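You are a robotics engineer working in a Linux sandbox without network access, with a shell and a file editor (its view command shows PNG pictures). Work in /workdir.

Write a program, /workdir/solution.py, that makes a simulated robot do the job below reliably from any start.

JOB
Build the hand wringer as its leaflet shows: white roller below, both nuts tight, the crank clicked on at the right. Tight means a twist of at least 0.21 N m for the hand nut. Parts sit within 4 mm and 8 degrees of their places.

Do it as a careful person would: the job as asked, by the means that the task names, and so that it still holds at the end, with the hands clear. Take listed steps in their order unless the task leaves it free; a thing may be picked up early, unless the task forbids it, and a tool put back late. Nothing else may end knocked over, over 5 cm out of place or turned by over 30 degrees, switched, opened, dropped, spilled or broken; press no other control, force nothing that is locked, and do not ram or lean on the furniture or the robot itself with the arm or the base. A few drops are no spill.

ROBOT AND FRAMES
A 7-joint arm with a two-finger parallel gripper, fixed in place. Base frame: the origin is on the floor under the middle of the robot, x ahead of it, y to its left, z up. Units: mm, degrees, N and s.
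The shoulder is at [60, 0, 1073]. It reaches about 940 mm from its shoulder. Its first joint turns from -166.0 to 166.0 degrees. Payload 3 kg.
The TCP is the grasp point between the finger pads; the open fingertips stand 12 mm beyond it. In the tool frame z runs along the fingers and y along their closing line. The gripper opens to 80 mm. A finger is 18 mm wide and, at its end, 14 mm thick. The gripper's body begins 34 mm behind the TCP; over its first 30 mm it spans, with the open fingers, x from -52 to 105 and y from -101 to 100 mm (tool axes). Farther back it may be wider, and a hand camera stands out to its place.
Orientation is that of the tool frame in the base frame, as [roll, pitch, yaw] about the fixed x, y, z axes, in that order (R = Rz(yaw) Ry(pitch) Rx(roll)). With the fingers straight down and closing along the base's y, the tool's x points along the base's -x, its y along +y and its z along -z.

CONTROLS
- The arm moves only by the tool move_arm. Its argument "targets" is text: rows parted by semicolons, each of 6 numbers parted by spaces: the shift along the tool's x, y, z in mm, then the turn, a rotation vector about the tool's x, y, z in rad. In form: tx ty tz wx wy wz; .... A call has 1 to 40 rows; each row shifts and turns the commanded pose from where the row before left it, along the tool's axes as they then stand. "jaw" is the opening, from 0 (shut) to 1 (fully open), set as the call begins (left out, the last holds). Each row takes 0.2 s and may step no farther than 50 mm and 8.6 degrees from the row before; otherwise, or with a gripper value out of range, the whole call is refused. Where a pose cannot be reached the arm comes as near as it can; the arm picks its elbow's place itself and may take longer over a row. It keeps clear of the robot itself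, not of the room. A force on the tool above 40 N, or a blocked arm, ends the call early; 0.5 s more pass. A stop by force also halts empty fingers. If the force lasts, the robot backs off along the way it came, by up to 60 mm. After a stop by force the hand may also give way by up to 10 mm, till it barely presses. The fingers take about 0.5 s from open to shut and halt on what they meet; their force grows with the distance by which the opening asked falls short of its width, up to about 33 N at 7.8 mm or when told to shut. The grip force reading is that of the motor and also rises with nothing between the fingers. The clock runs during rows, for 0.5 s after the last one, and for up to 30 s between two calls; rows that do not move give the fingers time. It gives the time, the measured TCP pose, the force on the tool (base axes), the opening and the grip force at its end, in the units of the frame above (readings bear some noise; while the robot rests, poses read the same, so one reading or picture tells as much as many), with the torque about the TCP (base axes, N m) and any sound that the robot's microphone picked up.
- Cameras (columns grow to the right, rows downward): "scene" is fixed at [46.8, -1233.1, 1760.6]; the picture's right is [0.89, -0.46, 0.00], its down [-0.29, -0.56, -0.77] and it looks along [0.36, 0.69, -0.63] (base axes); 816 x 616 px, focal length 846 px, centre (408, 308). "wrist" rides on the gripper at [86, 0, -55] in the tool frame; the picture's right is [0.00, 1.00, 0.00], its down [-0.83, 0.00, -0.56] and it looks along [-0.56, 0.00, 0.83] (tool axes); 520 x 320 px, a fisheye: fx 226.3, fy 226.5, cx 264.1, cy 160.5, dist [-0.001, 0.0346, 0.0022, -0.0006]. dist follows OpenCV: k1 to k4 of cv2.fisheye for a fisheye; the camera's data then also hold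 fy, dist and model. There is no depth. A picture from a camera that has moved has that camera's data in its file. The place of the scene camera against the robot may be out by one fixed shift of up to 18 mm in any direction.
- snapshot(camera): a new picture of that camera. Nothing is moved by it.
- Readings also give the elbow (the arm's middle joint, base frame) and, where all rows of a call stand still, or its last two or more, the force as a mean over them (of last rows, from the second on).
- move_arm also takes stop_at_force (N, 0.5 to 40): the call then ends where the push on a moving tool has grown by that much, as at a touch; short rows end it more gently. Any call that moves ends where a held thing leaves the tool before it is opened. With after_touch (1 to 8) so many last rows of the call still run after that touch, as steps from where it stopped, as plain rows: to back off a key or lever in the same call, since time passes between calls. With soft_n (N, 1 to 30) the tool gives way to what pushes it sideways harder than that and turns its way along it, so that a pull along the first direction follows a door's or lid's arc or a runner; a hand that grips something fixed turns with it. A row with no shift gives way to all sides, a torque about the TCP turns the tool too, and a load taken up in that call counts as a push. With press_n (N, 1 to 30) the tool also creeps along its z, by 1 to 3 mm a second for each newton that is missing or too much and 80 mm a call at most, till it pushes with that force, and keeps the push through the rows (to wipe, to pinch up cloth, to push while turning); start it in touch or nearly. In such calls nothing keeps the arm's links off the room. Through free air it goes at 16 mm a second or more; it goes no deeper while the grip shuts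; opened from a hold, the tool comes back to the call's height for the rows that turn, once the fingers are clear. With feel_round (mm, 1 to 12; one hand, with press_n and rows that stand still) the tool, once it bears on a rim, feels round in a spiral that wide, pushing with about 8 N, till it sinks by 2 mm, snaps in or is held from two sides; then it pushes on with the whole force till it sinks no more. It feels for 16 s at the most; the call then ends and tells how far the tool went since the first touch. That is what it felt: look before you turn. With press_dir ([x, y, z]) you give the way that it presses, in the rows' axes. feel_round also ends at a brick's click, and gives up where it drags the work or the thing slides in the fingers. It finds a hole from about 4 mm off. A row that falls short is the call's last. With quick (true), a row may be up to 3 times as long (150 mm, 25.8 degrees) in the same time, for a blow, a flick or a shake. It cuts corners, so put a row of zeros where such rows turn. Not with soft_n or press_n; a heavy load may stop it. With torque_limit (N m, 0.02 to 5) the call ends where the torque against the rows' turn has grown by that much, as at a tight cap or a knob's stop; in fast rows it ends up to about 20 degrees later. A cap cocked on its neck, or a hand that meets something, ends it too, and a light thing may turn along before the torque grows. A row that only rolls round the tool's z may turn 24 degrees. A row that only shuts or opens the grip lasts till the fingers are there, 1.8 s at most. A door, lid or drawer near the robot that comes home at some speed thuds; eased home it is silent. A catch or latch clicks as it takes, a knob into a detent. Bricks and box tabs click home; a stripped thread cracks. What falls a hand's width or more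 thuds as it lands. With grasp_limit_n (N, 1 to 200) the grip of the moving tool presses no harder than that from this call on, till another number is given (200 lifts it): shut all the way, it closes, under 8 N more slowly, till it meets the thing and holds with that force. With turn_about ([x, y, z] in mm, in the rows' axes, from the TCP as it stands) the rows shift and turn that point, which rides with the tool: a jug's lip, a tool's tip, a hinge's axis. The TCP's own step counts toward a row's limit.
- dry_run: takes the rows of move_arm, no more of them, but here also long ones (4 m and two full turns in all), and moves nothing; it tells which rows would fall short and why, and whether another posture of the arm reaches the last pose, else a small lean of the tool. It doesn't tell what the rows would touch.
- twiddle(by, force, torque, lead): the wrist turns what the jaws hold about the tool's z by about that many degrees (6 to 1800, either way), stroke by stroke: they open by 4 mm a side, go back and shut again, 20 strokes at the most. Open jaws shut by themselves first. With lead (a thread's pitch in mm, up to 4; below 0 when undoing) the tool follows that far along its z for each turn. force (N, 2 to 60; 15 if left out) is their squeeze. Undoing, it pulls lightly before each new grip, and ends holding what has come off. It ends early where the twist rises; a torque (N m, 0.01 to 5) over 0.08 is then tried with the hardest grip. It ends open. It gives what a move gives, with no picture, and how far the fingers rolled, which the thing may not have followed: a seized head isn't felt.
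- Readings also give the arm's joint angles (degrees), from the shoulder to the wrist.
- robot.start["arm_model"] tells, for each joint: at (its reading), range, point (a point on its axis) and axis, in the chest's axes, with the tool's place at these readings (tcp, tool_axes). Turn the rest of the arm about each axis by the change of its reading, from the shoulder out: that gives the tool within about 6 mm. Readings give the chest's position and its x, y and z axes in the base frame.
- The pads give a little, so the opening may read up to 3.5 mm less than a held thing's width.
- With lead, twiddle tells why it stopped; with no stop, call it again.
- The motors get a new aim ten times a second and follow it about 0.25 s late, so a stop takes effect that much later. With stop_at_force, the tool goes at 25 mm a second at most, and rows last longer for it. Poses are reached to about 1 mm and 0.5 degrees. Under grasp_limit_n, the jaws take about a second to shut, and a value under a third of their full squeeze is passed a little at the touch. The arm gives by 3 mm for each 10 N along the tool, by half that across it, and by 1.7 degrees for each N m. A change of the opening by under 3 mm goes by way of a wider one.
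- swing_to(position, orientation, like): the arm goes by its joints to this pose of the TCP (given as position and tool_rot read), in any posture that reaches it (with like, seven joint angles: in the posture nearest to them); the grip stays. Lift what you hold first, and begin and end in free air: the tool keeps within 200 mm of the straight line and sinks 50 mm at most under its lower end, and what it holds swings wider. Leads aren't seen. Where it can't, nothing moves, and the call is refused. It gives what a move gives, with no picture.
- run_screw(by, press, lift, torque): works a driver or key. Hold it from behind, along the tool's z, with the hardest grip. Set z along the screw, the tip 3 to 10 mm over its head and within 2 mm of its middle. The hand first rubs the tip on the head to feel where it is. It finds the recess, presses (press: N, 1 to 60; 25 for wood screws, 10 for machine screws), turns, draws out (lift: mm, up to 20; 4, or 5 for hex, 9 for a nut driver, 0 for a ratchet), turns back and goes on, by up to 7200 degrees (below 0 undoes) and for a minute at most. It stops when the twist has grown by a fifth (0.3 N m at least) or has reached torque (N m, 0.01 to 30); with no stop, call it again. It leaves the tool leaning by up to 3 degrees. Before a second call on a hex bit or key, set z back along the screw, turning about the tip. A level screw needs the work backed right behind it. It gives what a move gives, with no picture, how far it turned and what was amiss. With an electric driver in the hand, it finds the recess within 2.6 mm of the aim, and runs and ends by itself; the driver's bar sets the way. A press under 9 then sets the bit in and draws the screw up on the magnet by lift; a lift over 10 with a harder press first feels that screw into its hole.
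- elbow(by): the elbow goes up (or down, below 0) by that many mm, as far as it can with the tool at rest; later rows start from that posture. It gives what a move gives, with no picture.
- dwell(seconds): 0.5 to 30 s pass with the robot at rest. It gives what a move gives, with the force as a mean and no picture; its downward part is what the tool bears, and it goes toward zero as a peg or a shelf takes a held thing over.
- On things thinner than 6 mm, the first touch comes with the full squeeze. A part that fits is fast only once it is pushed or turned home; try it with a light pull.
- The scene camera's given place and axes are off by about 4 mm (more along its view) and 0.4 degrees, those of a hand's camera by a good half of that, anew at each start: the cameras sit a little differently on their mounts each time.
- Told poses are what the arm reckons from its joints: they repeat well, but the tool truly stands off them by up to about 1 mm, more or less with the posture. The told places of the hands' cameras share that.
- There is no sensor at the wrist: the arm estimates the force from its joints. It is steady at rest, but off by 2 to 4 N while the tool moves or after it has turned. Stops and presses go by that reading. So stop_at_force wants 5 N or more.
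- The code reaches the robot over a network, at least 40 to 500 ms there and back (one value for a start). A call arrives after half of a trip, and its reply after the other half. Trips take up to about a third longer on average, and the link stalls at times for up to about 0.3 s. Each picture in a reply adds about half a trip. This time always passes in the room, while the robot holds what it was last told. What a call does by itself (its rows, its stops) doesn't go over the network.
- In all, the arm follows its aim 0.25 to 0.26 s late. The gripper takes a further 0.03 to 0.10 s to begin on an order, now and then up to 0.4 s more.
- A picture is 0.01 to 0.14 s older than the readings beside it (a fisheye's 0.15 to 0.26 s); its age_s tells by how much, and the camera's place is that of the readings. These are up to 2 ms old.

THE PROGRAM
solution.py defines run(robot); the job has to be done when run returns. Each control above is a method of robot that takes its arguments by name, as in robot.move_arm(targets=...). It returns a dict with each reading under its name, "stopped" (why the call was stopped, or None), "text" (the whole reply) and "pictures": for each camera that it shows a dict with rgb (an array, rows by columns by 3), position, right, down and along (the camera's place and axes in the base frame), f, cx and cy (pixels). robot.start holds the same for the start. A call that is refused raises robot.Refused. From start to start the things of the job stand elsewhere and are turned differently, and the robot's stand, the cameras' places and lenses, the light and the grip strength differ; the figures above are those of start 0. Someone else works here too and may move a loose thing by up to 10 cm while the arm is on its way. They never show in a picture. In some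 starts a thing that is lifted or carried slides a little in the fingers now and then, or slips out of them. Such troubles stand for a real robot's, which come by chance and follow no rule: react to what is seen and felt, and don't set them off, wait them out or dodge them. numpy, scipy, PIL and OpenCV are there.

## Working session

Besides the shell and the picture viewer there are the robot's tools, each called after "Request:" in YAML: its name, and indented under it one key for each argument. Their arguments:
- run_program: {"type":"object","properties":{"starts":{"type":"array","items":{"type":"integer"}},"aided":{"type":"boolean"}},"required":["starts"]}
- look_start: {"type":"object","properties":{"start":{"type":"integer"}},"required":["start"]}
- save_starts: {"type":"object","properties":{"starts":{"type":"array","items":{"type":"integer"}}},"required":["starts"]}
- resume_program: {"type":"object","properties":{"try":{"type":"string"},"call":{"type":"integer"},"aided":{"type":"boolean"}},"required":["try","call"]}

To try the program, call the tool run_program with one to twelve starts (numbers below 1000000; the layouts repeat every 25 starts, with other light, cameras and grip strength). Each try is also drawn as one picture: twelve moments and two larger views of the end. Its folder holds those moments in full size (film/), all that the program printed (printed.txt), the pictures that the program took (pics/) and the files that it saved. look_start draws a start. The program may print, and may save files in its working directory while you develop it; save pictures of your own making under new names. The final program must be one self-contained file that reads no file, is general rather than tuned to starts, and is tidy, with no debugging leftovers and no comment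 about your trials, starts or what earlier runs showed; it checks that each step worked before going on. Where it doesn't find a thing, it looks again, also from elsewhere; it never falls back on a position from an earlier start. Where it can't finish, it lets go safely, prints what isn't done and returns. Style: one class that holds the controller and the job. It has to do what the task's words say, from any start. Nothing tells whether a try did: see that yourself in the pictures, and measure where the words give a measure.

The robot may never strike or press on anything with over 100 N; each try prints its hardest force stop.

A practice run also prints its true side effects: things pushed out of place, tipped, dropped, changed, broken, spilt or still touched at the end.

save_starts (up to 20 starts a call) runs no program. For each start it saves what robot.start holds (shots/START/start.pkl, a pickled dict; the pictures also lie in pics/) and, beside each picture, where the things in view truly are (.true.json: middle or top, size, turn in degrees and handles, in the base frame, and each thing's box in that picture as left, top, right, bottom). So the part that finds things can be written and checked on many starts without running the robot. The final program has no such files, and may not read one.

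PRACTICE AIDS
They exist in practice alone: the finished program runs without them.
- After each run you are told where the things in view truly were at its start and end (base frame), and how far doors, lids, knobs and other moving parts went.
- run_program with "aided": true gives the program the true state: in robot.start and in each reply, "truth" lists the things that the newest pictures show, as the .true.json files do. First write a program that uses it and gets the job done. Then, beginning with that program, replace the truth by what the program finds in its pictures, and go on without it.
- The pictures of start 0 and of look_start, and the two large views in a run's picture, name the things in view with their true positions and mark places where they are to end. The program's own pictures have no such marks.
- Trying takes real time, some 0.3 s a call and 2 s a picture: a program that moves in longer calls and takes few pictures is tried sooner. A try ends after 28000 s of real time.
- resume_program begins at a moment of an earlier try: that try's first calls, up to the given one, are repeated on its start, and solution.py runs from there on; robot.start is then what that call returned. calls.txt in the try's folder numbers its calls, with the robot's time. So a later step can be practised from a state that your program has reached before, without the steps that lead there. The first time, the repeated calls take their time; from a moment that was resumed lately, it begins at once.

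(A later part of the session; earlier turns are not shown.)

Request:
run_program:
  starts: [205,209,212,206,207,214,222,217]
  aided: true

```text
start 205: the program ran to its end; ended at 1399 s after 714 calls; force stops 0; side effects: none; picture: runs/033_start205/film.png
truly, at the start (base frame, mm): drain pan middle [30.0, 609.0, 752.0], turned 0.0 degrees; bearing block middle [-40.0, 366.0, 762.0], turned 86.0 degrees; bearing block middle [-16.0, 547.0, 762.0], turned 27.0 degrees; bearing block middle [37.0, 539.0, 762.0], turned -9.0 degrees; bearing block middle [15.0, 343.0, 762.0], turned 129.0 degrees; pressure pad middle [138.0, 462.0, 755.0], turned 56.0 degrees; buffer middle [15.0, 705.0, 740.0], turned -38.0 degrees; pressure pad middle [-121.0, 365.0, 751.0], turned -46.0 degrees; buffer middle [75.0, 679.0, 740.0], turned 57.0 degrees; drive roller middle [343.0, 454.0, 765.0], turned 90.0 degrees; top roller middle [330.0, 379.0, 765.0], turned 90.0 degrees; top beam middle [786.0, 476.0, 748.0], turned 168.0 degrees; hand nut middle [514.0, 587.0, 750.0], turned -24.0 degrees; hand nut middle [633.0, 629.0, 750.0], turned 21.0 degrees; crank middle [553.0, 512.0, 771.0], turned -124.0 degrees
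truly, at the end (base frame, mm): drain pan middle [330.0, 583.0, 766.0], turned 180.0 degrees; bearing block middle [455.0, 584.0, 848.0], turned 0.0 degrees; bearing block middle [205.0, 584.0, 807.0], turned 180.0 degrees; bearing block middle [205.0, 584.0, 848.0], turned 0.0 degrees; bearing block middle [455.0, 584.0, 807.0], turned 0.0 degrees; buffer middle [454.0, 584.0, 890.0], turned 54.0 degrees; pressure pad middle [455.0, 584.0, 881.0], turned 180.0 degrees; drive roller middle [343.0, 584.0, 820.0], turned -90.0 degrees; top roller middle [330.0, 583.0, 861.0], turned 90.0 degrees; top beam middle [330.0, 583.0, 908.0], turned 180.0 degrees; hand nut middle [205.0, 563.0, 923.0], turned -113.0 degrees; hand nut middle [455.0, 604.0, 923.0], turned 0.0 degrees; crank middle [511.0, 583.0, 793.0], turned -90.0 degrees; wringer frame middle [330.0, 584.0, 835.0], turned 0.0 degrees; wringer leaflet middle [385.0, 793.0, 863.0], turned 3.0 degrees; wringer board middle [330.0, 499.0, 747.0], turned 0.0 degrees
The wringer is built.

start 209: the program ran to its end; ended at 1413 s after 710 calls; force stops 0; side effects: none; picture: runs/033_start209/film.png
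truly, at the start (base frame, mm): drain pan middle [763.0, -28.0, 752.0], turned -135.0 degrees; bearing block middle [651.0, 83.0, 762.0], turned 128.0 degrees; bearing block middle [590.0, 31.0, 762.0], turned 142.0 degrees; bearing block middle [750.0, 58.0, 762.0], turned -152.0 degrees; bearing block middle [619.0, 200.0, 762.0], turned -104.0 degrees; pressure pad middle [832.0, 120.0, 750.0], turned 152.0 degrees; buffer middle [454.0, 91.0, 740.0], turned -142.0 degrees; pressure pad middle [869.0, -25.0, 748.0], turned 173.0 degrees; buffer middle [746.0, 166.0, 752.0], turned -161.0 degrees; drive roller middle [432.0, -139.0, 765.0], turned -45.0 degrees; top roller middle [388.0, -77.0, 765.0], turned -45.0 degrees; top beam middle [224.0, -439.0, 749.0], turned -47.0 degrees; hand nut middle [403.0, -349.0, 750.0], turned -155.0 degrees; hand nut middle [358.0, -465.0, 750.0], turned -50.0 degrees; crank middle [276.0, -302.0, 771.0], turned -164.0 degrees; wringer board middle [473.0, -162.0, 747.0], turned -135.0 degrees
truly, at the end (base frame, mm): drain pan middle [532.0, -222.0, 766.0], turned 45.0 degrees; bearing block middle [445.0, -310.0, 807.0], turned -135.0 degrees; bearing block middle [444.0, -310.0, 848.0], turned 45.0 degrees; pressure pad middle [444.0, -310.0, 881.0], turned 45.0 degrees; buffer middle [443.0, -310.0, 890.0], turned -116.0 degrees; drive roller middle [524.0, -231.0, 820.0], turned -45.0 degrees; top roller middle [533.0, -221.0, 861.0], turned 135.0 degrees; top beam middle [533.0, -222.0, 908.0], turned 45.0 degrees; hand nut middle [459.0, -325.0, 923.0], turned -141.0 degrees; crank middle [404.0, -350.0, 793.0], turned 20.0 degrees; wringer frame middle [533.0, -222.0, 835.0], turned -135.0 degrees; wringer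 leaflet middle [634.0, -431.0, 863.0], turned -130.0 degrees; wringer board middle [473.0, -162.0, 747.0], turned -135.0 degrees; dryer ball middle [121.0, -702.0, 756.0], turned 139.0 degrees
Trying again: a pose is out of reach.
The wringer is built.

start 212: the program ran to its end; ended at 1525 s after 700 calls; force stops 0; side effects: none; picture: runs/033_start212/film.png
truly, at the start (base frame, mm): drain pan middle [278.0, 665.0, 752.0], turned 69.0 degrees; bearing block middle [44.0, 401.0, 756.0], turned -64.0 degrees; bearing block middle [55.0, 665.0, 742.0], turned 57.0 degrees; bearing block middle [237.0, 460.0, 762.0], turned 95.0 degrees; bearing block middle [83.0, 494.0, 762.0], turned 78.0 degrees; pressure pad middle [11.0, 588.0, 755.0], turned -177.0 degrees; buffer middle [100.0, 349.0, 740.0], turned 59.0 degrees; pressure pad middle [112.0, 708.0, 751.0], turned 102.0 degrees; buffer middle [211.0, 238.0, 740.0], turned 51.0 degrees; drive roller middle [351.0, 291.0, 765.0], turned 45.0 degrees; top roller middle [289.0, 247.0, 765.0], turned 45.0 degrees; top beam middle [682.0, -10.0, 746.0], turned 53.0 degrees; hand nut middle [619.0, 286.0, 750.0], turned 160.0 degrees; hand nut middle [691.0, 217.0, 750.0], turned -170.0 degrees; crank middle [623.0, 139.0, 771.0], turned 20.0 degrees; wringer frame middle [434.0, 392.0, 835.0], turned -45.0 degrees
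truly, at the end (base frame, mm): drain pan middle [434.0, 391.0, 766.0], turned 135.0 degrees; bearing block middle [345.0, 480.0, 848.0], turned -45.0 degrees; bearing block middle [522.0, 302.0, 848.0], turned -46.0 degrees; bearing block middle [345.0, 480.0, 807.0], turned 135.0 degrees; bearing block middle [522.0, 303.0, 807.0], turned -46.0 degrees; buffer middle [521.0, 303.0, 890.0], turned -121.0 degrees; pressure pad middle [522.0, 303.0, 881.0], turned 135.0 degrees; drive roller middle [442.0, 384.0, 820.0], turned 45.0 degrees; top roller middle [433.0, 392.0, 861.0], turned 45.0 degrees; top beam middle [434.0, 391.0, 908.0], turned 135.0 degrees; hand nut middle [536.0, 317.0, 923.0], turned -114.0 degrees; crank middle [560.0, 264.0, 793.0], turned 46.0 degrees; wringer frame middle [434.0, 391.0, 835.0], turned -45.0 degrees; wringer leaflet middle [626.0, 491.0, 863.0], turned -48.0 degrees; wringer board middle [374.0, 332.0, 747.0], turned -45.0 degrees
solution.py:1854: UserWarning: Gimbal lock detected. Setting third angle to zero since it is not possible to uniquely determine all angles.
  _D.log.write(' '.join(_f(x) for x in a) + '\n'); _D.log.flush()
The wringer is built.

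start 206: the program ran to its end; ended at 1370 s after 648 calls; force stops 0; side effects: none; picture: runs/033_start206/film.png
truly, at the start (base frame, mm): drain pan middle [613.0, -649.0, 752.0], turned 50.0 degrees; bearing block middle [550.0, -500.0, 762.0], turned 34.0 degrees; bearing block middle [605.0, -420.0, 762.0], turned -106.0 degrees; bearing block middle [548.0, -313.0, 756.0], turned 11.0 degrees; bearing block middle [547.0, -407.0, 762.0], turned 117.0 degrees; pressure pad middle [674.0, -451.0, 755.0], turned -168.0 degrees; buffer middle [468.0, -308.0, 740.0], turned 13.0 degrees; pressure pad middle [608.0, -318.0, 749.0], turned -180.0 degrees; buffer middle [474.0, -521.0, 752.0], turned 55.0 degrees; drive roller middle [257.0, -454.0, 765.0], turned -90.0 degrees; top roller middle [270.0, -379.0, 765.0], turned -90.0 degrees; top beam middle [-148.0, -476.0, 749.0], turned -68.0 degrees; hand nut middle [91.0, -574.0, 750.0], turned -85.0 degrees; hand nut middle [22.0, -552.0, 750.0], turned 128.0 degrees; crank middle [16.0, -406.0, 771.0], turned -95.0 degrees
truly, at the end (base frame, mm): drain pan middle [271.0, -584.0, 766.0], turned 0.0 degrees; bearing block middle [395.0, -583.0, 807.0], turned -180.0 degrees; bearing block middle [395.0, -583.0, 848.0], turned 0.0 degrees; bearing block middle [145.0, -583.0, 848.0], turned 180.0 degrees; bearing block middle [145.0, -583.0, 807.0], turned -180.0 degrees; pressure pad middle [395.0, -583.0, 881.0], turned 0.0 degrees; buffer middle [143.0, -584.0, 890.0], turned 144.0 degrees; pressure pad middle [144.0, -584.0, 881.0], turned 0.0 degrees; drive roller middle [257.0, -583.0, 820.0], turned -90.0 degrees; top roller middle [268.0, -582.0, 861.0], turned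 -90.0 degrees; top beam middle [270.0, -583.0, 908.0], turned 0.0 degrees; hand nut middle [145.0, -604.0, 923.0], turned -57.0 degrees; hand nut middle [395.0, -563.0, 923.0], turned -7.0 degrees; crank middle [89.0, -583.0, 793.0], turned 88.0 degrees; wringer frame middle [270.0, -583.0, 835.0], turned 180.0 degrees; wringer board middle [270.0, -499.0, 747.0], turned 180.0 degrees
The wringer is built.

start 207: the program ran to its end; ended at 1392 s after 614 calls; force stops 0; side effects: none; picture: runs/033_start207/film.png
truly, at the start (base frame, mm): drain pan middle [315.0, 733.0, 752.0], turned 103.0 degrees; bearing block middle [330.0, 466.0, 762.0], turned 128.0 degrees; bearing block middle [116.0, 570.0, 762.0], turned -110.0 degrees; bearing block middle [392.0, 623.0, 762.0], turned 147.0 degrees; bearing block middle [152.0, 715.0, 742.0], turned 152.0 degrees; pressure pad middle [221.0, 413.0, 755.0], turned 147.0 degrees; buffer middle [105.0, 642.0, 740.0], turned 177.0 degrees; pressure pad middle [146.0, 509.0, 755.0], turned -135.0 degrees; buffer middle [213.0, 583.0, 752.0], turned -96.0 degrees; drive roller middle [458.0, 326.0, 765.0], turned 45.0 degrees; top roller middle [395.0, 282.0, 765.0], turned 45.0 degrees; top beam middle [855.0, 108.0, 747.0], turned -129.0 degrees; hand nut middle [652.0, 246.0, 750.0], turned -150.0 degrees; hand nut middle [730.0, 197.0, 750.0], turned 165.0 degrees; crank middle [663.0, 102.0, 771.0], turned 158.0 degrees
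truly, at the end (base frame, mm): drain pan middle [540.0, 426.0, 766.0], turned 135.0 degrees; bearing block middle [451.0, 515.0, 807.0], turned 135.0 degrees; bearing block middle [628.0, 337.0, 807.0], turned -45.0 degrees; bearing block middle [628.0, 338.0, 848.0], turned -46.0 degrees; buffer middle [628.0, 338.0, 890.0], turned 101.0 degrees; pressure pad middle [628.0, 338.0, 881.0], turned 135.0 degrees; drive roller middle [548.0, 418.0, 820.0], turned 45.0 degrees; top roller middle [540.0, 427.0, 861.0], turned -135.0 degrees; top beam middle [539.0, 427.0, 908.0], turned 135.0 degrees; hand nut middle [643.0, 352.0, 923.0], turned 5.0 degrees; crank middle [667.0, 299.0, 793.0], turned -137.0 degrees; wringer frame middle [540.0, 427.0, 835.0], turned -45.0 degrees; wringer board middle [480.0, 367.0, 747.0], turned -45.0 degrees; wringer leaflet middle [694.0, 612.0, 863.0], turned -46.0 degrees; dryer ball middle [1020.0, 15.0, 756.0], turned -131.0 degrees
The wringer is built.

start 214: the program ran to its end; ended at 1593 s after 606 calls; force stops 0; side effects: none; picture: runs/033_start214/film.png
truly, at the start (base frame, mm): drain pan middle [310.0, 692.0, 752.0], turned -45.0 degrees; bearing block middle [352.0, 775.0, 750.0], turned -61.0 degrees; bearing block middle [255.0, 543.0, 762.0], turned -40.0 degrees; bearing block middle [100.0, 738.0, 750.0], turned -20.0 degrees; bearing block middle [103.0, 526.0, 762.0], turned -70.0 degrees; pressure pad middle [194.0, 461.0, 755.0], turned -30.0 degrees; buffer middle [73.0, 690.0, 740.0], turned 40.0 degrees; pressure pad middle [148.0, 617.0, 755.0], turned -75.0 degrees; buffer middle [6.0, 626.0, 740.0], turned -134.0 degrees; drive roller middle [422.0, 361.0, 765.0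], turned 45.0 degrees; top roller middle [360.0, 317.0, 765.0], turned 45.0 degrees; top beam middle [780.0, 83.0, 747.0], turned 16.0 degrees; hand nut middle [656.0, 338.0, 750.0], turned -132.0 degrees; hand nut middle [733.0, 301.0, 750.0], turned 53.0 degrees; crank middle [682.0, 260.0, 771.0], turned 136.0 degrees
truly, at the end (base frame, mm): drain pan middle [504.0, 462.0, 766.0], turned 134.0 degrees; bearing block middle [592.0, 374.0, 807.0], turned -45.0 degrees; bearing block middle [416.0, 551.0, 807.0], turned -45.0 degrees; bearing block middle [593.0, 374.0, 848.0], turned 135.0 degrees; bearing block middle [416.0, 551.0, 848.0], turned 135.0 degrees; pressure pad middle [416.0, 550.0, 881.0], turned -45.0 degrees; pressure pad middle [592.0, 374.0, 881.0], turned 135.0 degrees; buffer middle [592.0, 374.0, 890.0], turned -2.0 degrees; drive roller middle [512.0, 454.0, 820.0], turned 45.0 degrees; top roller middle [505.0, 462.0, 861.0], turned 45.0 degrees; top beam middle [504.0, 461.0, 908.0], turned -45.0 degrees; hand nut middle [607.0, 388.0, 923.0], turned -161.0 degrees; hand nut middle [402.0, 536.0, 923.0], turned 72.0 degrees; crank middle [631.0, 335.0, 793.0], turned -135.0 degrees; wringer frame middle [505.0, 462.0, 835.0], turned -45.0 degrees; wringer board middle [445.0, 402.0, 747.0], turned -45.0 degrees
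The wringer is built.

start 222: the program ran to its end; ended at 1423 s after 755 calls; force stops 0; side effects: none; picture: runs/033_start222/film.png
truly, at the start (base frame, mm): drain pan middle [418.0, 678.0, 752.0], turned -36.0 degrees; bearing block middle [262.0, 468.0, 762.0], turned 113.0 degrees; bearing block middle [364.0, 588.0, 762.0], turned 141.0 degrees; bearing block middle [528.0, 685.0, 750.0], turned 121.0 degrees; bearing block middle [187.0, 544.0, 762.0], turned -124.0 degrees; pressure pad middle [487.0, 555.0, 755.0], turned 103.0 degrees; buffer middle [294.0, 601.0, 752.0], turned -104.0 degrees; pressure pad middle [380.0, 476.0, 755.0], turned -160.0 degrees; buffer middle [235.0, 422.0, 740.0], turned -92.0 degrees; drive roller middle [528.0, 326.0, 765.0], turned 45.0 degrees; top roller middle [466.0, 282.0, 765.0], turned 45.0 degrees; top beam middle [894.0, 32.0, 745.0], turned -117.0 degrees; hand nut middle [754.0, 223.0, 750.0], turned -7.0 degrees; hand nut middle [839.0, 274.0, 750.0], turned -7.0 degrees; crank middle [722.0, 167.0, 771.0], turned -45.0 degrees
truly, at the end (base frame, mm): drain pan middle [611.0, 428.0, 766.0], turned 135.0 degrees; bearing block middle [699.0, 339.0, 807.0], turned -45.0 degrees; bearing block middle [522.0, 516.0, 807.0], turned 135.0 degrees; bearing block middle [523.0, 516.0, 848.0], turned -45.0 degrees; bearing block middle [699.0, 339.0, 848.0], turned 135.0 degrees; pressure pad middle [523.0, 516.0, 881.0], turned -45.0 degrees; buffer middle [524.0, 516.0, 890.0], turned 27.0 degrees; pressure pad middle [699.0, 338.0, 881.0], turned 135.0 degrees; buffer middle [699.0, 339.0, 890.0], turned 72.0 degrees; drive roller middle [619.0, 418.0, 820.0], turned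 45.0 degrees; top roller middle [611.0, 428.0, 861.0], turned 45.0 degrees; top beam middle [611.0, 427.0, 908.0], turned 135.0 degrees; hand nut middle [508.0, 501.0, 923.0], turned -112.0 degrees; hand nut middle [714.0, 353.0, 923.0], turned 62.0 degrees; crank middle [738.0, 299.0, 793.0], turned -136.0 degrees; wringer frame middle [611.0, 427.0, 835.0], turned -45.0 degrees
Trying again: the fingers did not close square on the pressure pad.
The wringer is built.

start 217: the program ran to its end; ended at 1584 s after 654 calls; force stops 0; side effects: none; picture: runs/033_start217/film.png
truly, at the start (base frame, mm): drain pan middle [380.0, 584.0, 752.0], turned -139.0 degrees; bearing block middle [308.0, 415.0, 762.0], turned 86.0 degrees; bearing block middle [206.0, 531.0, 750.0], turned 161.0 degrees; bearing block middle [547.0, 658.0, 750.0], turned -180.0 degrees; bearing block middle [423.0, 399.0, 762.0], turned -114.0 degrees; pressure pad middle [395.0, 334.0, 755.0], turned 154.0 degrees; buffer middle [351.0, 368.0, 752.0], turned 32.0 degrees; pressure pad middle [276.0, 493.0, 755.0], turned 9.0 degrees; buffer middle [333.0, 326.0, 740.0], turned 99.0 degrees; drive roller middle [599.0, 255.0, 765.0], turned 45.0 degrees; top roller middle [537.0, 211.0, 765.0], turned 45.0 degrees; top beam middle [918.0, 37.0, 749.0], turned -139.0 degrees; hand nut middle [801.0, 185.0, 750.0], turned 110.0 degrees; hand nut middle [876.0, 132.0, 750.0], turned 42.0 degrees; crank middle [751.0, 52.0, 771.0], turned -148.0 degrees; wringer board middle [622.0, 296.0, 747.0], turned -45.0 degrees
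truly, at the end (base frame, mm): drain pan middle [681.0, 356.0, 766.0], turned -46.0 degrees; bearing block middle [770.0, 267.0, 848.0], turned 135.0 degrees; bearing block middle [770.0, 267.0, 807.0], turned -45.0 degrees; bearing block middle [593.0, 445.0, 807.0], turned -45.0 degrees; pressure pad middle [770.0, 267.0, 881.0], turned -45.0 degrees; buffer middle [770.0, 267.0, 890.0], turned -64.0 degrees; drive roller middle [691.0, 347.0, 820.0], turned 45.0 degrees; top roller middle [683.0, 355.0, 861.0], turned -135.0 degrees; top beam middle [681.0, 356.0, 908.0], turned -45.0 degrees; hand nut middle [784.0, 281.0, 923.0], turned 72.0 degrees; crank middle [819.0, 237.0, 797.0], turned 45.0 degrees; wringer frame middle [681.0, 356.0, 835.0], turned -45.0 degrees; wringer board middle [622.0, 296.0, 747.0], turned -45.0 degrees; wringer leaflet middle [833.0, 522.0, 863.0], turned -48.0 degrees
The wringer is built.
```

```bash
cd /workdir; grep -c POSTURE runs/033*/log.txt; grep -c REFUSED runs/033*/log.txt; grep -h POSTURE runs/033*/log.txt | grep -v "None$" | cut -c1-330 | head -30; ./lh 033_start217 . 200 | tail -22
```

```text
runs/033_start205/log.txt:66
runs/033_start206/log.txt:66
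runs/033_start207/log.txt:63
runs/033_start209/log.txt:58
runs/033_start212/log.txt:56
runs/033_start214/log.txt:62
runs/033_start217/log.txt:56
runs/033_start222/log.txt:58
runs/033_start205/log.txt:1
runs/033_start206/log.txt:1
runs/033_start207/log.txt:0
runs/033_start209/log.txt:0
runs/033_start212/log.txt:0
runs/033_start214/log.txt:0
runs/033_start217/log.txt:0
runs/033_start222/log.txt:0
   slide [-0.69 -0.08 0.64 0.08 1.10 -0.00] [0.67 0.67 0.66 0.55] truth off [1.72 -0.06 1.51]
   c639 t1554 move_  [289.8 -167.5 129.8] F [-1.06 -2.20 -2.50] w 20.70  
   c640 t1562 move_  [203.8 -4.87 130.0] F [1.18 7.15 -1.00] w 20.70  
   POSTURE from [-9.00 56.5 0.23 65.0 44.5 85.5 51.8] wanted [4.13 68.4 -0.51 47.2 56.4 79.2 -165.7] got [-11.1 71.7 33.0 49.9 24.7 70.5 -157.7] 0.46 0.44 None
   c642 t1565 move_  [204.0 -5.72 83.5] F [0.90 7.57 -1.30] w 20.70  
   c644 t1568 move_  [197.2 -0.16 77.7] F [-0.38 7.14 -2.00] w 20.70  
 #125 held crank [180.4 -0.70 76.9 89.9 50.1 89.8] score 0.48 pics [106]
   slide [-0.21 -0.02 0.32 -0.00 0.10 -0.00] [0.48 0.48 0.43 0.45] truth off [0.23 -1.12 1.25]
 #126 frame frame [-0.06 -0.92 -0.03 0.00 0.00 -0.04] score 0.32 L553 pics [106]
   c646 t1570 move_  [189.4 -0.97 78.3] F [-1.09 8.41 -0.40] w 20.70  
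== MARK lined call 646 cpu 155
   c647 t1573 move_ stop_at_force=6 [169.4 -0.13 77.6] F [1.71 -2.82 -1.30] w 20.70 {'heard': 'snap'} 
   c648 t1575 move_  [169.1 0.16 77.8] F [-2.89 -2.49 -0.40] w 20.70  
   c649 t1576 move_ jaw=0.38 [170.5 0.52 77.8] F [-0.07 0.21 -0.30] w 31.10  
   c650 t1578 move_  [200.2 -21.4 103.3] F [-1.20 0.49 -0.20] w 31.10  
   c651 t1579 move_ jaw=1.00 [200.4 -21.4 103.4] F [-0.35 -0.35 -0.70] w 79.90  
 #127 frame frame [0.40 -0.12 -0.10 0.00 0.00 -0.01] score 0.37 L1070 pics [107]
 #128 built crank [153.1 0.25 77.4 90.1 60.2 90.1] score 0.32 pics [107]
  truth crank [180.2 15.1 54.1] 90 45.00 [758.0, 835.0]
== MARK end call 652 cpu 155
   c653 t1582 move_  [200.0 -21.2 103.5] F [-0.35 -1.06 -0.20] w 79.90  
   c654 t1584 move_ jaw=1.00 [199.6 -21.9 142.0] F [0.42 0.43 -2.30] w 79.90  
```

```bash
cd /workdir && grep -B12 -A3 TROUBLE runs/033_start209/log.txt | cut -c1-220;  grep -B14 -A3 TROUBLE runs/033_start222/log.txt | cut -c1-200; cat > dev/q.py <<'E'
import glob,re,numpy as np
R=[]
for f in sorted(glob.glob('runs/033_*/log.txt')):
    for l in open(f):
        if 'POSTURE' in l:
            a=[np.array(x.split(),float) for x in re.findall(r'\[([^]]*)\]',l)]
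            g=l.split(']')[-1].split()
            R.append((np.abs(a[1]-a[2]).max(),float(g[0]),f[-11:-8],a[0].round().tolist(),a[1].round().tolist(),a[2].round().tolist()))
R.sort(reverse=True)
print(np.percentile([r[0] for r in R],[50,75,90,97,100]),np.percentile([r[1] for r in R],[50,75,90,97,100]))
for r in R[:14]: print('%.0f %.0f'%r[:2],*[str(x).replace('.0','') for x in r[2:]])
E
python dev/q.py
```

```text
   c292 t535 move_ jaw=0.54 [-432.9 -11.8 85.4] F [1.91 -0.07 -3.00] w 43.00 {'mean force': [-1.46, -1.45, -3.13]} 
   c293 t540 move_  [-448.5 -23.4 56.3] F [-4.24 -1.84 0.90] w 43.00  
   POSTURE from [4.30 59.6 0.40 61.9 13.5 58.1 87.5] wanted [6.28 67.6 0.00 51.0 10.7 63.6 -60.1] got [-4.70 69.2 21.4 51.5 -11.6 63.4 -52.6] 0.81 0.28 None
   c294 t542 swing  [-449.4 -24.1 55.7] F [-4.10 -1.98 0.40] w 43.00  
 #72 kept pressure pad [-447.5 -30.8 -3.18 -23.2 7.57 106.1] score 0.36 pics [58, 59]
   last view 0.39 truth off [-0.44 0.38 -0.52]
plan 61.99 grip [-0.00 -1.74 16.1 -180.0 30.0 -90.0] skew [0.00 0.00 0.00] open 43 direct True change 0.80 0.98
   c296 t548 move_ stop_at_force=10 [-452.7 -30.3 12.3] F [0.21 -0.78 1.40] w 43.00  
   c297 t549 move_ jaw=0.00 [-452.7 -30.3 12.4] F [0.14 -0.85 1.60] w 24.00 g 43.20 {'mean force': [-0.74, 0.52, 1.64]} 
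   c298 t550 move_  [-452.0 -28.3 57.4] F [-0.28 0.42 0.40] w 24.00  
 #73 held pressure pad [-447.1 -29.1 41.4 -23.7 7.73 106.2] score 0.36 pics [60]
   slide [-0.13 0.06 -0.23 0.02 0.65 0.00] [0.36 0.36 0.26 0.32] truth off [-0.17 0.58 0.19]
TROUBLE a pose is out of reach
   c300 t552 move_  [-452.8 -30.1 52.3] F [0.35 0.92 1.70] w 24.00  
   c301 t553 swing  [-452.7 -30.0 52.3] F [0.50 0.92 1.30] w 24.00  
 #74 held pressure pad [-447.6 -30.8 36.9 -23.2 7.63 106.3] score 0.37 pics [61]
   c251 t461 move_ jaw=0.33 [-196.9 -22.7 90.9] F [-0.28 -0.85 0.60] w 26.10 {'mean force': [-0.5, -0.82, 0.85]} 
   c252 t462 move_  [-197.1 -23.0 180.1] F [-0.78 -0.35 0.70] w 26.10  
   c253 t466 move_  [-194.7 -12.0 180.7] F [-2.33 1.35 4.60] w 26.10  
   POSTURE from [48.5 26.2 6.76 110.6 -32.2 28.3 -36.9] wanted [53.4 29.0 4.45 104.7 -46.6 39.1 93.2] got [76.9 30.4 -21.7 106.5 -28.6 32.9 83.2] 0.44 0.24 None
   c254 t468 swing  [-194.1 -12.2 180.9] F [-1.69 1.28 3.90] w 26.10  
   c255 t470 move_  [-194.6 -12.0 66.5] F [-1.34 1.06 4.50] w 26.10  
   c256 t470 swing  [-194.4 -12.2 66.7] F [-1.06 1.06 3.70] w 26.10  
 #64 kept pressure pad [-178.3 2.82 -0.21 0.00 -0.01 148.6] score 0.38 pics [53, 54]
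   last view 0.30 truth off [0.24 -0.02 -0.18]
plan 74.04 grip [0.00 0.00 27.0 180.0 30.0 75.0] skew [0.00 0.00 0.00] open 26 direct False change 0.79 0.34
   c258 t475 move_ stop_at_force=10 [-177.8 3.16 26.8] F [-0.92 0.21 1.00] w 26.20  
   c259 t476 move_ jaw=0.00 [-178.0 3.02 26.4] F [0.21 0.78 0.10] w 23.80 g 24.80 {'mean force': [0.5, 0.31, 0.15]} 
   c260 t478 move_ jaw=0.33 [-178.0 3.02 26.4] F [-0.07 0.64 0.40] w 25.90 {'mean force': [0.49, 0.87, 0.15]} 
   c261 t479 move_  [-194.6 -12.9 65.8] F [0.21 -0.78 0.40] w 25.90  
TROUBLE the fingers did not close square on the pressure pad
   c262 t480 move_ jaw=1.00 [-194.4 -12.8 65.8] F [0.14 -1.13 0.10] w 80.00 {'mean force': [-0.72, -0.68, 0.2]} 
   c263 t481 move_  [-194.8 -13.2 76.0] F [0.14 -0.28 -0.80] w 80.00  
   c264 t483 move_  [-194.5 -13.7 230.2] F [-0.21 -0.35 0.00] w 80.00  
[ 15.4    21.1    27.668  35.984 101.6  ] [0.6    0.8    1.03   1.2792 3.18  ]
102 0 206 [-69, -29, -21, 137, 72, 24, 3] [-46, -45, -39, 146, 145, -29, 11] [-108, -52, 11, 170, 59, 31, 113]
82 0 209 [-6, -11, -25, 135, 67, 17, -51] [13, -21, -50, 142, 134, -18, -33] [-39, -21, 1, 162, 61, 2, 49]
62 1 206 [-30, 29, 1, 121, -19, 21, -132] [-29, 37, 0, 112, -26, 28, 84] [14, 49, -42, 111, 36, 30, 44]
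51 1 209 [-3, 58, 2, 75, -7, 29, -170] [2, 47, 1, 95, -72, 26, -99] [33, 53, -35, 100, -20, 10, -128]
46 1 222 [57, 22, 4, 83, -33, 72, 88] [64, 23, -8, 83, 33, 64, -75] [28, 26, 38, 84, 11, 58, -64]
44 1 217 [59, 26, 2, 98, -1, 57, -159] [30, 35, -0, 82, 0, 63, 75] [62, 44, -44, 81, 32, 68, 58]
44 1 206 [-46, -45, -39, 146, 145, -29, 11] [-74, -18, -20, 152, 146, 1, 10] [-113, -20, 25, 158, 123, 11, 44]
44 1 206 [-89, 12, -4, 118, 26, 55, -112] [-101, 15, 8, 117, -32, 40, 79] [-60, 18, -36, 118, -13, 36, 66]
41 0 214 [84, 52, 2, 74, 7, 63, 37] [88, 42, 0, 106, 38, 22, -76] [63, 45, 24, 108, -3, 17, -48]
40 1 207 [4, 50, -0, 76, 13, 82, 21] [9, 73, 0, 43, 47, 104, -132] [-8, 79, 40, 46, 11, 96, -122]
39 1 222 [4, 60, 0, 59, 18, 97, 25] [10, 73, -0, 43, 50, 89, -147] [-6, 78, 39, 46, 12, 81, -137]
39 1 214 [15, 53, -1, 73, 27, 74, 44] [13, 64, -0, 60, 48, 97, -135] [-9, 70, 39, 62, 15, 87, -123]
38 1 206 [-53, 22, 3, 116, -12, 32, -146] [-52, 30, -0, 100, 0, 51, 99] [-19, 36, -38, 98, 27, 55, 83]
38 1 206 [-60, 27, 0, 96, -0, 57, -150] [-61, 27, 0, 96, 0, 57, 89] [-29, 32, -38, 95, 22, 60, 76]
```

```bash
cd /workdir && ls && wc -l src/* && cat src/e_motion.py
```

```text
build.py
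dev
lg
lh
pics
resume.txt
runs
shots
solution.py
src
start0
v
   165 src/a_geom.py
   175 src/b_parts.py
   132 src/c_arm.py
   180 src/d_search.py
   206 src/d_vision.py
   225 src/e_motion.py
   171 src/f_find.py
   337 src/g_grip.py
   255 src/h_build.py
  1846 total
from d_search import *  # BUILD


HOVER = 45.0


class Trouble(Exception):
    """A step did not go as planned."""


class Lost(Trouble):
    """The held part has fallen."""


class Upset(Trouble):
    """The frame may have been moved."""


class Barred(Trouble):
    """There is no clear way to a pose."""


class Wringer:
    """The controller and the job."""

    def __init__(self, robot):
        self.robot = robot
        self.arm = read_arm(robot.start)
        self.clicked = False
        self.note(robot.start)
        self.aim = self.tool
        self.told_mount = inv(self.tool) @ camera_pose(robot.start["pictures"]["wrist"])
        self.mount = self.told_mount.copy()
        self.frame = self.board = self.card = self.wood = self.held = None
        self.loose, self.built, self.hints, self.mirages, self.failed_grips = [], {}, {}, [], []

    # ------------------------------------------------------------ moving

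    def note(self, reply):
        self.reply = reply
        self.tool = pose(reply["position"], Rotation.from_euler("xyz", reply["tool_rot"], degrees=True).as_matrix())
        self.joints, self.force = np.array(reply["joint angles"]), np.array(reply["contact_force"])
        self.width = reply["width"]
        for sound in re.findall("snap|click|pop", str(reply.get("heard"))):
            self.clicked = sound != "pop"
        return reply["stopped"]

    def move(self, *targets, speed=150.0, rest=0, opening=None, **options):
        """Straight lines through the poses, then rows of rest. Gives the reason for a stop, if any."""
        rows, here = [], self.aim
        for target in targets:
            distance, degrees = gap(here, target)
            count = int(max(distance / (0.2 * speed), degrees / 7.5)) + 1
            path = [between(here, target, k / count) for k in range(count + 1)]
            rows += [untwist(inv(a) @ b) for a, b in zip(path, path[1:])]
            here = target
        rows += [np.zeros(6)] * rest
        if opening is not None:
            options["jaw"] = float(np.clip(opening / 80, 0, 1))
        for first in range(0, len(rows), 40):
            text = "; ".join(" ".join(f"{value:.5f}" for value in row) for row in rows[first:first + 40])
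            if self.note(self.robot.move_arm(targets=text, **options)):
                break
        self.settle(here)
        return self.reply["stopped"]

    def settle(self, aim):
        """Keeps track of the commanded pose, and notices when the held part is gone."""
        distance, degrees = gap(aim, self.tool)
        self.aim = aim if distance < 1.3 and degrees < 0.7 and not self.reply["stopped"] else self.tool
        if self.held and self.width < self.held.width - 5:
            sort, self.held = self.held.kind, None
            self.hint(sort, self.tool[:3, 3])
            raise Lost(f"the {sort.name} slipped out of the fingers")

    def in_tool(self, direction):
        return (direction @ self.tool[:3, :3]).round(3).tolist()

    def parts(self, without=None):
        return [part for part in self.loose + list(self.built.values()) if part is not without]

    def card_crates(self):
        return moved(self.frame, [BEHIND]) if self.card is None else moved(self.card, CARD.crates)

    def obstacles(self, without=None, floor=True):
        column = moved(pose(self.arm.points[1]), [crate(-100, 100, -100, 100, -400, 100)])
        return np.concatenate([column, moved(self.board, BOARD.crates[0 if floor else 2:]), moved(self.frame, FRAME.crates),
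                               self.card_crates()] + [moved(part.pose, part.kind.crates) for part in self.parts(without)])

    def clearance(self, tools, opening, load=None, without=None, joints=None, floor=True):
        """Room round the hand at each tool pose. load is what it holds, as crates in the tool frame."""
        own = hand_crates(opening) if load is None else np.concatenate([hand_crates(opening), load])
        movers = moved(np.reshape(tools, (-1, 4, 4)), own)
        if joints is not None:
            movers = np.concatenate([movers, forearm_crates(*forward(self.arm, joints)[1:])], 1)
        fixed = self.obstacles(without, floor)
        return np.concatenate([separation(movers[k:k + 100], fixed) for k in range(0, len(movers), 100)])

    def load(self):
        return moved(self.held.in_hand, self.held.kind.crates) if self.held else None

    def way_out(self, tool, joints):
        """The nearest pose, straight up or straight back from this one, with room to swing; and its posture."""
        best = (-np.inf, tool, joints)
        for way in (EZ, -tool[:3, 2]):
            tools = np.array([pose(length * way) @ tool for length in range(0, 280, 10)])
            path, miss = solve(self.arm, tools, joints, 25)
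            room = self.clearance(tools, self.width, self.load(), joints=path)
            room[(miss > 1) | (leeway(self.arm, path) < 1)] = -1
            k = np.argmax(np.minimum(room, 18))
            if k == 0 and room[0] >= 18:
                return tool, joints
            worth = min(room[1:k + 1].min(initial=room[k]), 4) + 0.1 * min(room[k], 18) - 0.01 * k
            if worth > best[0]:
                best = worth, tools[k], path[k]
        return best[1:]

    def route(self, goal):
        """Postures that lead from here to the goal posture, no higher than it takes to pass clear of everything."""
        ends = np.array([self.joints, goal])
        tools = forward(self.arm, ends)[0]
        best = None
        for height in self.board[2, 3] + np.array([-100, 90, 130, 180, 230, 270, 310, 350, 400]):
            raised = tools.copy()
            raised[:, 2, 3] = np.maximum(tools[:, 2, 3], height)
            middle = solve(self.arm, raised, ends, 25, spare=4)[0]
            stops = [ends[0], *middle[tools[:, 2, 3] < height - 5], ends[1]]
            path = np.concatenate([np.linspace(a, b, int(np.abs((b - a) * [1, 1, 1, 1, .4, .4, .3]).max() / 1.5) + 3)
                                   for a, b in zip(stops, stops[1:])])
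            along = forward(self.arm, path)[0]
            room = self.clearance(along, self.width, self.load(), joints=path)
            away = np.linalg.norm(along[:, None, :3, 3] - tools[:, :3, 3], axis=2)
            spare = (room - np.minimum(25, (room[[0, -1]] - 3 + 0.06 * away).min(1))).min()
            if best is None or spare > best[0] + 0.5:
                best = spare, stops, room.min() - min(room[0], room[-1], 7)
            if spare >= 0:
                return stops
        if best[2] < -1:
            raise Barred("there is no clear way for the arm")
        return best[1]

    def travel(self, target, goal=None):
        """Goes to a pose: straight out of and into tight places, and by the joints through the free air between."""
        if goal is None:
            (goal,), (room,) = postures(self.arm, target)
            if room < 0:
                raise Trouble("a pose is out of reach")
        out = self.way_out(self.aim, self.joints)[0]
        if gap(out, self.aim)[0] > 1 and self.move(out, speed=120):
            raise Upset(f"the arm met something ({self.reply['stopped']})")
        gate, goal = self.way_out(target, goal)
        stops = self.route(goal)
        legs = [np.linspace(a, b, int(np.abs((b - a) * [1, 1, 1, 1, .5, .5, .2]).max() / 50) + 1, endpoint=False)
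                for a, b in zip(stops, stops[1:])]
        stops = [*np.concatenate(legs), goal]
        for start, stop in zip(stops, stops[1:]):
            self.swing(start, stop, gate if stop is goal else None)
        if gap(gate, target)[0] > 1 and self.move(target, speed=100):
            raise Upset(f"the arm met something ({self.reply['stopped']})")

    def swing(self, start, stop, target=None):
        """Goes evenly from one posture to another. Rows keep the hand on that way, as swing_to may take one of its own;
        it only serves to set the posture, and the exact target if there is one, right at the end."""
        tools = forward(self.arm, np.linspace(start, stop, 11))[0]
        count = int(10 * np.max([np.divide(gap(a, b), (45, 7)) for a, b in zip(tools, tools[1:])])) + 1
        shares = np.minimum(np.arange(0.5, count + 1) / count, 1)
        stopped = self.move(*forward(self.arm, start + np.outer(shares, stop - start))[0], speed=245)
        if re.search("force|block", str(stopped)):
            raise Upset(f"the arm met something ({stopped})")
        if np.abs(self.joints - stop).max() > 8 or gap(self.tool, tools[-1])[0] > 5: LOG("   POSTURE from", start, "wanted", stop, "got", self.joints, *gap(self.tool, tools[-1]), stopped)  # DEV
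        if target is None and not stopped and np.abs(self.joints - stop).max() < 10:
            return
        target = tools[-1] if target is None else target
        angles = Rotation.from_matrix(target[:3, :3]).as_euler("xyz", degrees=True)
        try:
            stopped = self.note(self.robot.swing_to(position=target[:3, 3].tolist(), orientation=angles.tolist(),
                                                    like=stop.tolist()))
            self.settle(target)
        except self.robot.Refused:
            stopped = self.move(target)
        if stopped or gap(self.tool, target)[0] > 12:
            raise Upset(f"the arm did not get there ({stopped})")

    # ------------------------------------------------------------ looking

    def look(self):
        """A picture of the hand camera, once the arm has come to rest."""
        time.sleep(0.35)
        picture = self.robot.snapshot(camera="wrist")["pictures"]["wrist"]
        self.tool = camera_pose(picture) @ inv(self.told_mount)
        view = make_view(picture, self.tool @ self.mount, self.tool, self.width)
        view.index = KEEP(picture, view)  # DEV
        if self.wood is not None:
            view.wood[1:] = self.wood[1:]
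            balance(view, self.board).wood[1:] = self.wood[1:]
        return view

    def look_at(self, point, distance, facing=None, unlike=None, lean=0.0):
        """Takes a picture of a point from that far. facing is the wanted heading of the view, unlike one to avoid;
        lean tips the camera toward looking straight down."""
        outward = unit((point - self.arm.points[1]) * [1, 1, 0])
        tools, cost = [], []
        for yaw, tilt, pitch, farther in itertools.product(range(0, 360, 15), (0, -12, 12, 24, 36), {lean, lean / 2, 0.0}, (0, 50)):
            T = turn(np.cross(outward, EZ), tilt) @ turn(EZ, yaw) @ aimed(-EZ, -EX) @ turn(EY, pitch)
            tools.append(pose(point - apply(T @ self.mount, (distance + farther) * unit([0, -0.1, 1]))) @ T)
            off = lambda other: abs((yaw - other + 180) % 360 - 180)
            cost.append(abs(tilt) + abs(pitch - lean) + 2.5 * farther + (0 if facing is None else off(facing))
                        + (0 if unlike is None else 2 * max(0, 80 - off(unlike))))
        tools, cost = np.array(tools), np.array(cost)
        for body, T in self.screens(point)[:-1 if self.held else None]:
            here = apply(inv(T), point)
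            if not inside(body, here + 3 * np.r_[np.eye(3), -np.eye(3)]).any():
                cost += 150 * blocked(body, here, (inv(T) @ tools @ self.mount)[:, :3, 3], 1)
        joints, room = postures(self.arm, tools)
        good = np.flatnonzero(room > 4)
        if len(good):
            good = good[self.clearance(tools[good], self.width, self.load(), joints=joints[good]) > 18]
        cost += 0.08 * np.abs(joints - self.joints).max(1) + np.maximum(0, 20 - room) + (20 - joints[:, 5]).clip(0, 20)
        for best in good[cost[good].argsort()][:20:4]:
            with contextlib.suppress(Barred):
                self.travel(tools[best], joints[best])
                return self.look()
        if distance > 500:
            raise Trouble("a place cannot be looked at")
        return self.look_at(point, distance + 100, facing, unlike, lean)
```

```bash
cd /workdir && cat src/c_arm.py && cat build.py
```

```text
from a_geom import *  # BUILD


# ---------------------------------------------------------------- kinematics

def read_arm(start):
    model = start["arm_model"]
    chest = pose(start["chest position"], np.transpose(start["chest axes"]))
    tool = chest @ pose(model["tcp"], np.transpose(model["tool_axes"]))
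    axes = unit(np.array(model["axis"]) @ chest[:3, :3].T)
    cross = np.array([np.cross(np.eye(3), a) for a in axes])
    low, high = np.transpose(model["range"])
    return Record(at=np.array(model["at"]), points=apply(chest, model["point"]), axes=axes, cross=cross,
                  tool=rigid(tool), low=np.maximum(low, [-999, -999, -999, 30, -999, -999, -999]), high=high)


def forward(arm, joints):
    """Tool poses, joint points and joint axes for rows of joint angles."""
    a = np.radians(np.atleast_2d(joints) - arm.at)
    R, p = np.tile(np.eye(3), (len(a), 1, 1)), np.zeros((len(a), 3))
    points, axes = np.empty((2, len(a), 7, 3))
    for i, K in enumerate(arm.cross):
        points[:, i], axes[:, i] = R @ arm.points[i] + p, R @ arm.axes[i]
        R = R @ (np.eye(3) + np.sin(a[:, i, None, None]) * K + (1 - np.cos(a[:, i, None, None])) * (K @ K))
        p = points[:, i] - R @ arm.points[i]
    T = np.tile(np.eye(4), (len(a), 1, 1))
    T[:, :3, :3], T[:, :3, 3] = R, p
    return T @ arm.tool, points, axes


def solve(arm, targets, seeds, rounds=12, free=(1, 1, 1, 1, 1, 1, 1), spare=0.0, wrap=False):
    """Damped least squares from the seeds. Gives the joint angles and how far each pose is missed."""
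    targets = np.reshape(targets, (-1, 4, 4))
    q = np.array(np.broadcast_to(seeds, (len(targets), 7)), float)
    lever = 200.0
    for k in range(rounds + 1):
        T, points, axes = forward(arm, q)
        spin = Rotation.from_matrix(targets[:, :3, :3] @ T[:, :3, :3].transpose(0, 2, 1)).as_rotvec()
        error = np.c_[targets[:, :3, 3] - T[:, :3, 3], lever * spin]
        miss = np.linalg.norm(error, axis=1)
        if k == rounds or miss.max() < 0.05:
            break
        J = np.concatenate([np.cross(axes, T[:, None, :3, 3] - points), lever * axes], 2) * np.reshape(free, (7, 1))
        error *= np.minimum(1, 120 / (miss + 1e-9))[:, None]
        damping = (20 + 15 * np.minimum(miss, 120))[:, None, None] * np.eye(6)
        q += np.degrees(J @ np.linalg.solve(J.transpose(0, 2, 1) @ J + damping, error[..., None]))[..., 0]
        count = 6 if wrap else 7
        q[:, :count] = np.clip(q, arm.low + spare, arm.high - spare)[:, :count]
    if wrap:
        middle = (arm.low[6] + arm.high[6]) / 2
        q[:, 6] = (q[:, 6] - middle + 180) % 360 - 180 + middle
    return q, miss


def postures(arm, targets):
    """Elbow-up joint angles for each pose, and the degrees left to the nearest limit (below 0: out of reach)."""
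    targets = np.reshape(targets, (-1, 4, 4))
    wrist = targets[:, :3, 3] - 207 * targets[:, :3, 2] - arm.points[1]
    seeds = np.tile([0.0, 20, 0, 110, 0, 50, 0], (len(targets), 1))
    seeds[:, 0] = heading(wrist.T)
    q, miss = solve(arm, targets, seeds, 30, free=(1, 1, 0, 1, 1, 1, 1), wrap=True)
    return q, np.where(miss < 0.5, leeway(arm, q), -miss)


def slant(tools):
    """What it costs that the fingers do not point straight down."""
    return np.where(tools[..., 2, 2] < -0.3, 0.4 * np.degrees(np.arccos(np.clip(-tools[..., 2, 2], -1, 1))), np.inf)


def leeway(arm, q):
    return np.minimum(q - arm.low, arm.high - q).min(-1)


# ---------------------------------------------------------------- clearance

def crate(x0, x1, y0, y1, z0, z1):
    """A box as 3 x 5 numbers: its axes, its middle and its half sizes."""
    low, high = np.array([x0, y0, z0], float), np.array([x1, y1, z1], float)
    return np.c_[np.eye(3), (low + high) / 2, np.abs(high - low) / 2]


def moved(T, crates):
    """Crates carried along by one pose or by each of several."""
    T, crates = np.asarray(T)[..., None, :, :], np.asarray(crates)
    out = T[..., :3, :3] @ crates
    out[..., 3] += T[..., :3, 3]
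    out[..., 4] = crates[..., 4]
    return out


def round_crates(radius, low, high, at=(0, 0)):
    """Three crates that make up a six-sided bar along z."""
    bar = [crate(-radius * 0.577, radius * 0.577, -radius, radius, low, high)]
    return [moved(shift(*at) @ turn(EZ, a), bar)[0] for a in (0, 60, 120)]


def separation(movers, fixed, most=30.0):
    """For each set of moving crates, the least distance to the fixed ones (by separating axes)."""
    result = np.full(len(movers), float(most))
    local = np.einsum("nkmi,mij->nkmj", movers[:, :, None, :, 3] - fixed[:, :, 3], fixed[:, :, :3])
    apart = np.linalg.norm(np.maximum(np.abs(local) - fixed[:, :, 4], 0), axis=-1)
    n, k, m = np.nonzero(apart < np.linalg.norm(movers[..., 4], axis=-1)[..., None] + most)
    a, b = movers[n, k], fixed[m]
    for by_edges in (False, True):
        A, B = a[:, :, :3].transpose(0, 2, 1), b[:, :, :3].transpose(0, 2, 1)
        axes = np.cross(A[:, :, None], B[:, None]).reshape(-1, 9, 3) if by_edges else np.concatenate([A, B], 1)
        axes = unit(axes + 1e-9)
        spans = np.abs(axes @ a[:, :, :3]) @ a[:, :, 4:] + np.abs(axes @ b[:, :, :3]) @ b[:, :, 4:]
        widest = (np.abs(axes @ (a - b)[:, :, 3:4]) - spans)[..., 0].max(1)
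        best = np.maximum(widest, best) if by_edges else widest
        close = best < most
        a, b, n, best = a[close], b[close], n[close], best[close]
    np.minimum.at(result, n, best)
    return result


def hand_crates(opening):
    half = opening / 2
    fingers = [crate(-wide, wide, side * (half + inner), side * (half + outer), low, high) for side in (1, -1)
               for wide, inner, outer, low, high in ((9, 0, 14.5, 0, 12), (9.5, 0, 18, -8, 0),
                                                     (10.5, 3, 23, -20, -8), (11, 3, 27, -36, -20))]
    return np.array(fingers + [
        crate(-21, 21, -101, 101, -50, -34), crate(-27, 27, -102, 102, -70, -50), crate(-32, 32, -104, 104, -100, -70),
        crate(-53, -28, -22, 22, -89, -44), crate(74, 111, -14, 14, -84, -46), crate(30, 80, -6, 6, -95, -62),
        crate(-46, 46, -92, 100, -155, -100), crate(-48, 48, -48, 48, -290, -155)])


def forearm_crates(points, axes):
    """The forearm and the wrist housing, from the joints' points and axes."""
    T = np.tile(np.eye(4), (len(points), 1, 1))
    T[:, :3] = np.stack([np.cross(axes[:, 5], axes[:, 4]), axes[:, 5], axes[:, 4], points[:, 5]], -1)
    return moved(T, [crate(-58, 58, -130, 80, -330, 57)])
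import sys,glob,re
order=['a_geom','c_arm','b_parts','d_vision','d_search','e_motion']+[f[4:-3] for f in sorted(glob.glob('src/[f-z]_*.py'))]
t=''.join(''.join(l for l in open(f'src/{n}.py') if '# BUILD' not in l) for n in order)
if len(sys.argv)==1: t=''.join(l for l in t.splitlines(True) if '# DEV' not in l)
for f in sys.argv[1:]: t+='\n\n'+open(f).read()
t=re.sub(r'\n{4,}','\n\n\n',t)
open('solution.py','w').write(t); compile(t,'solution.py','exec')
```

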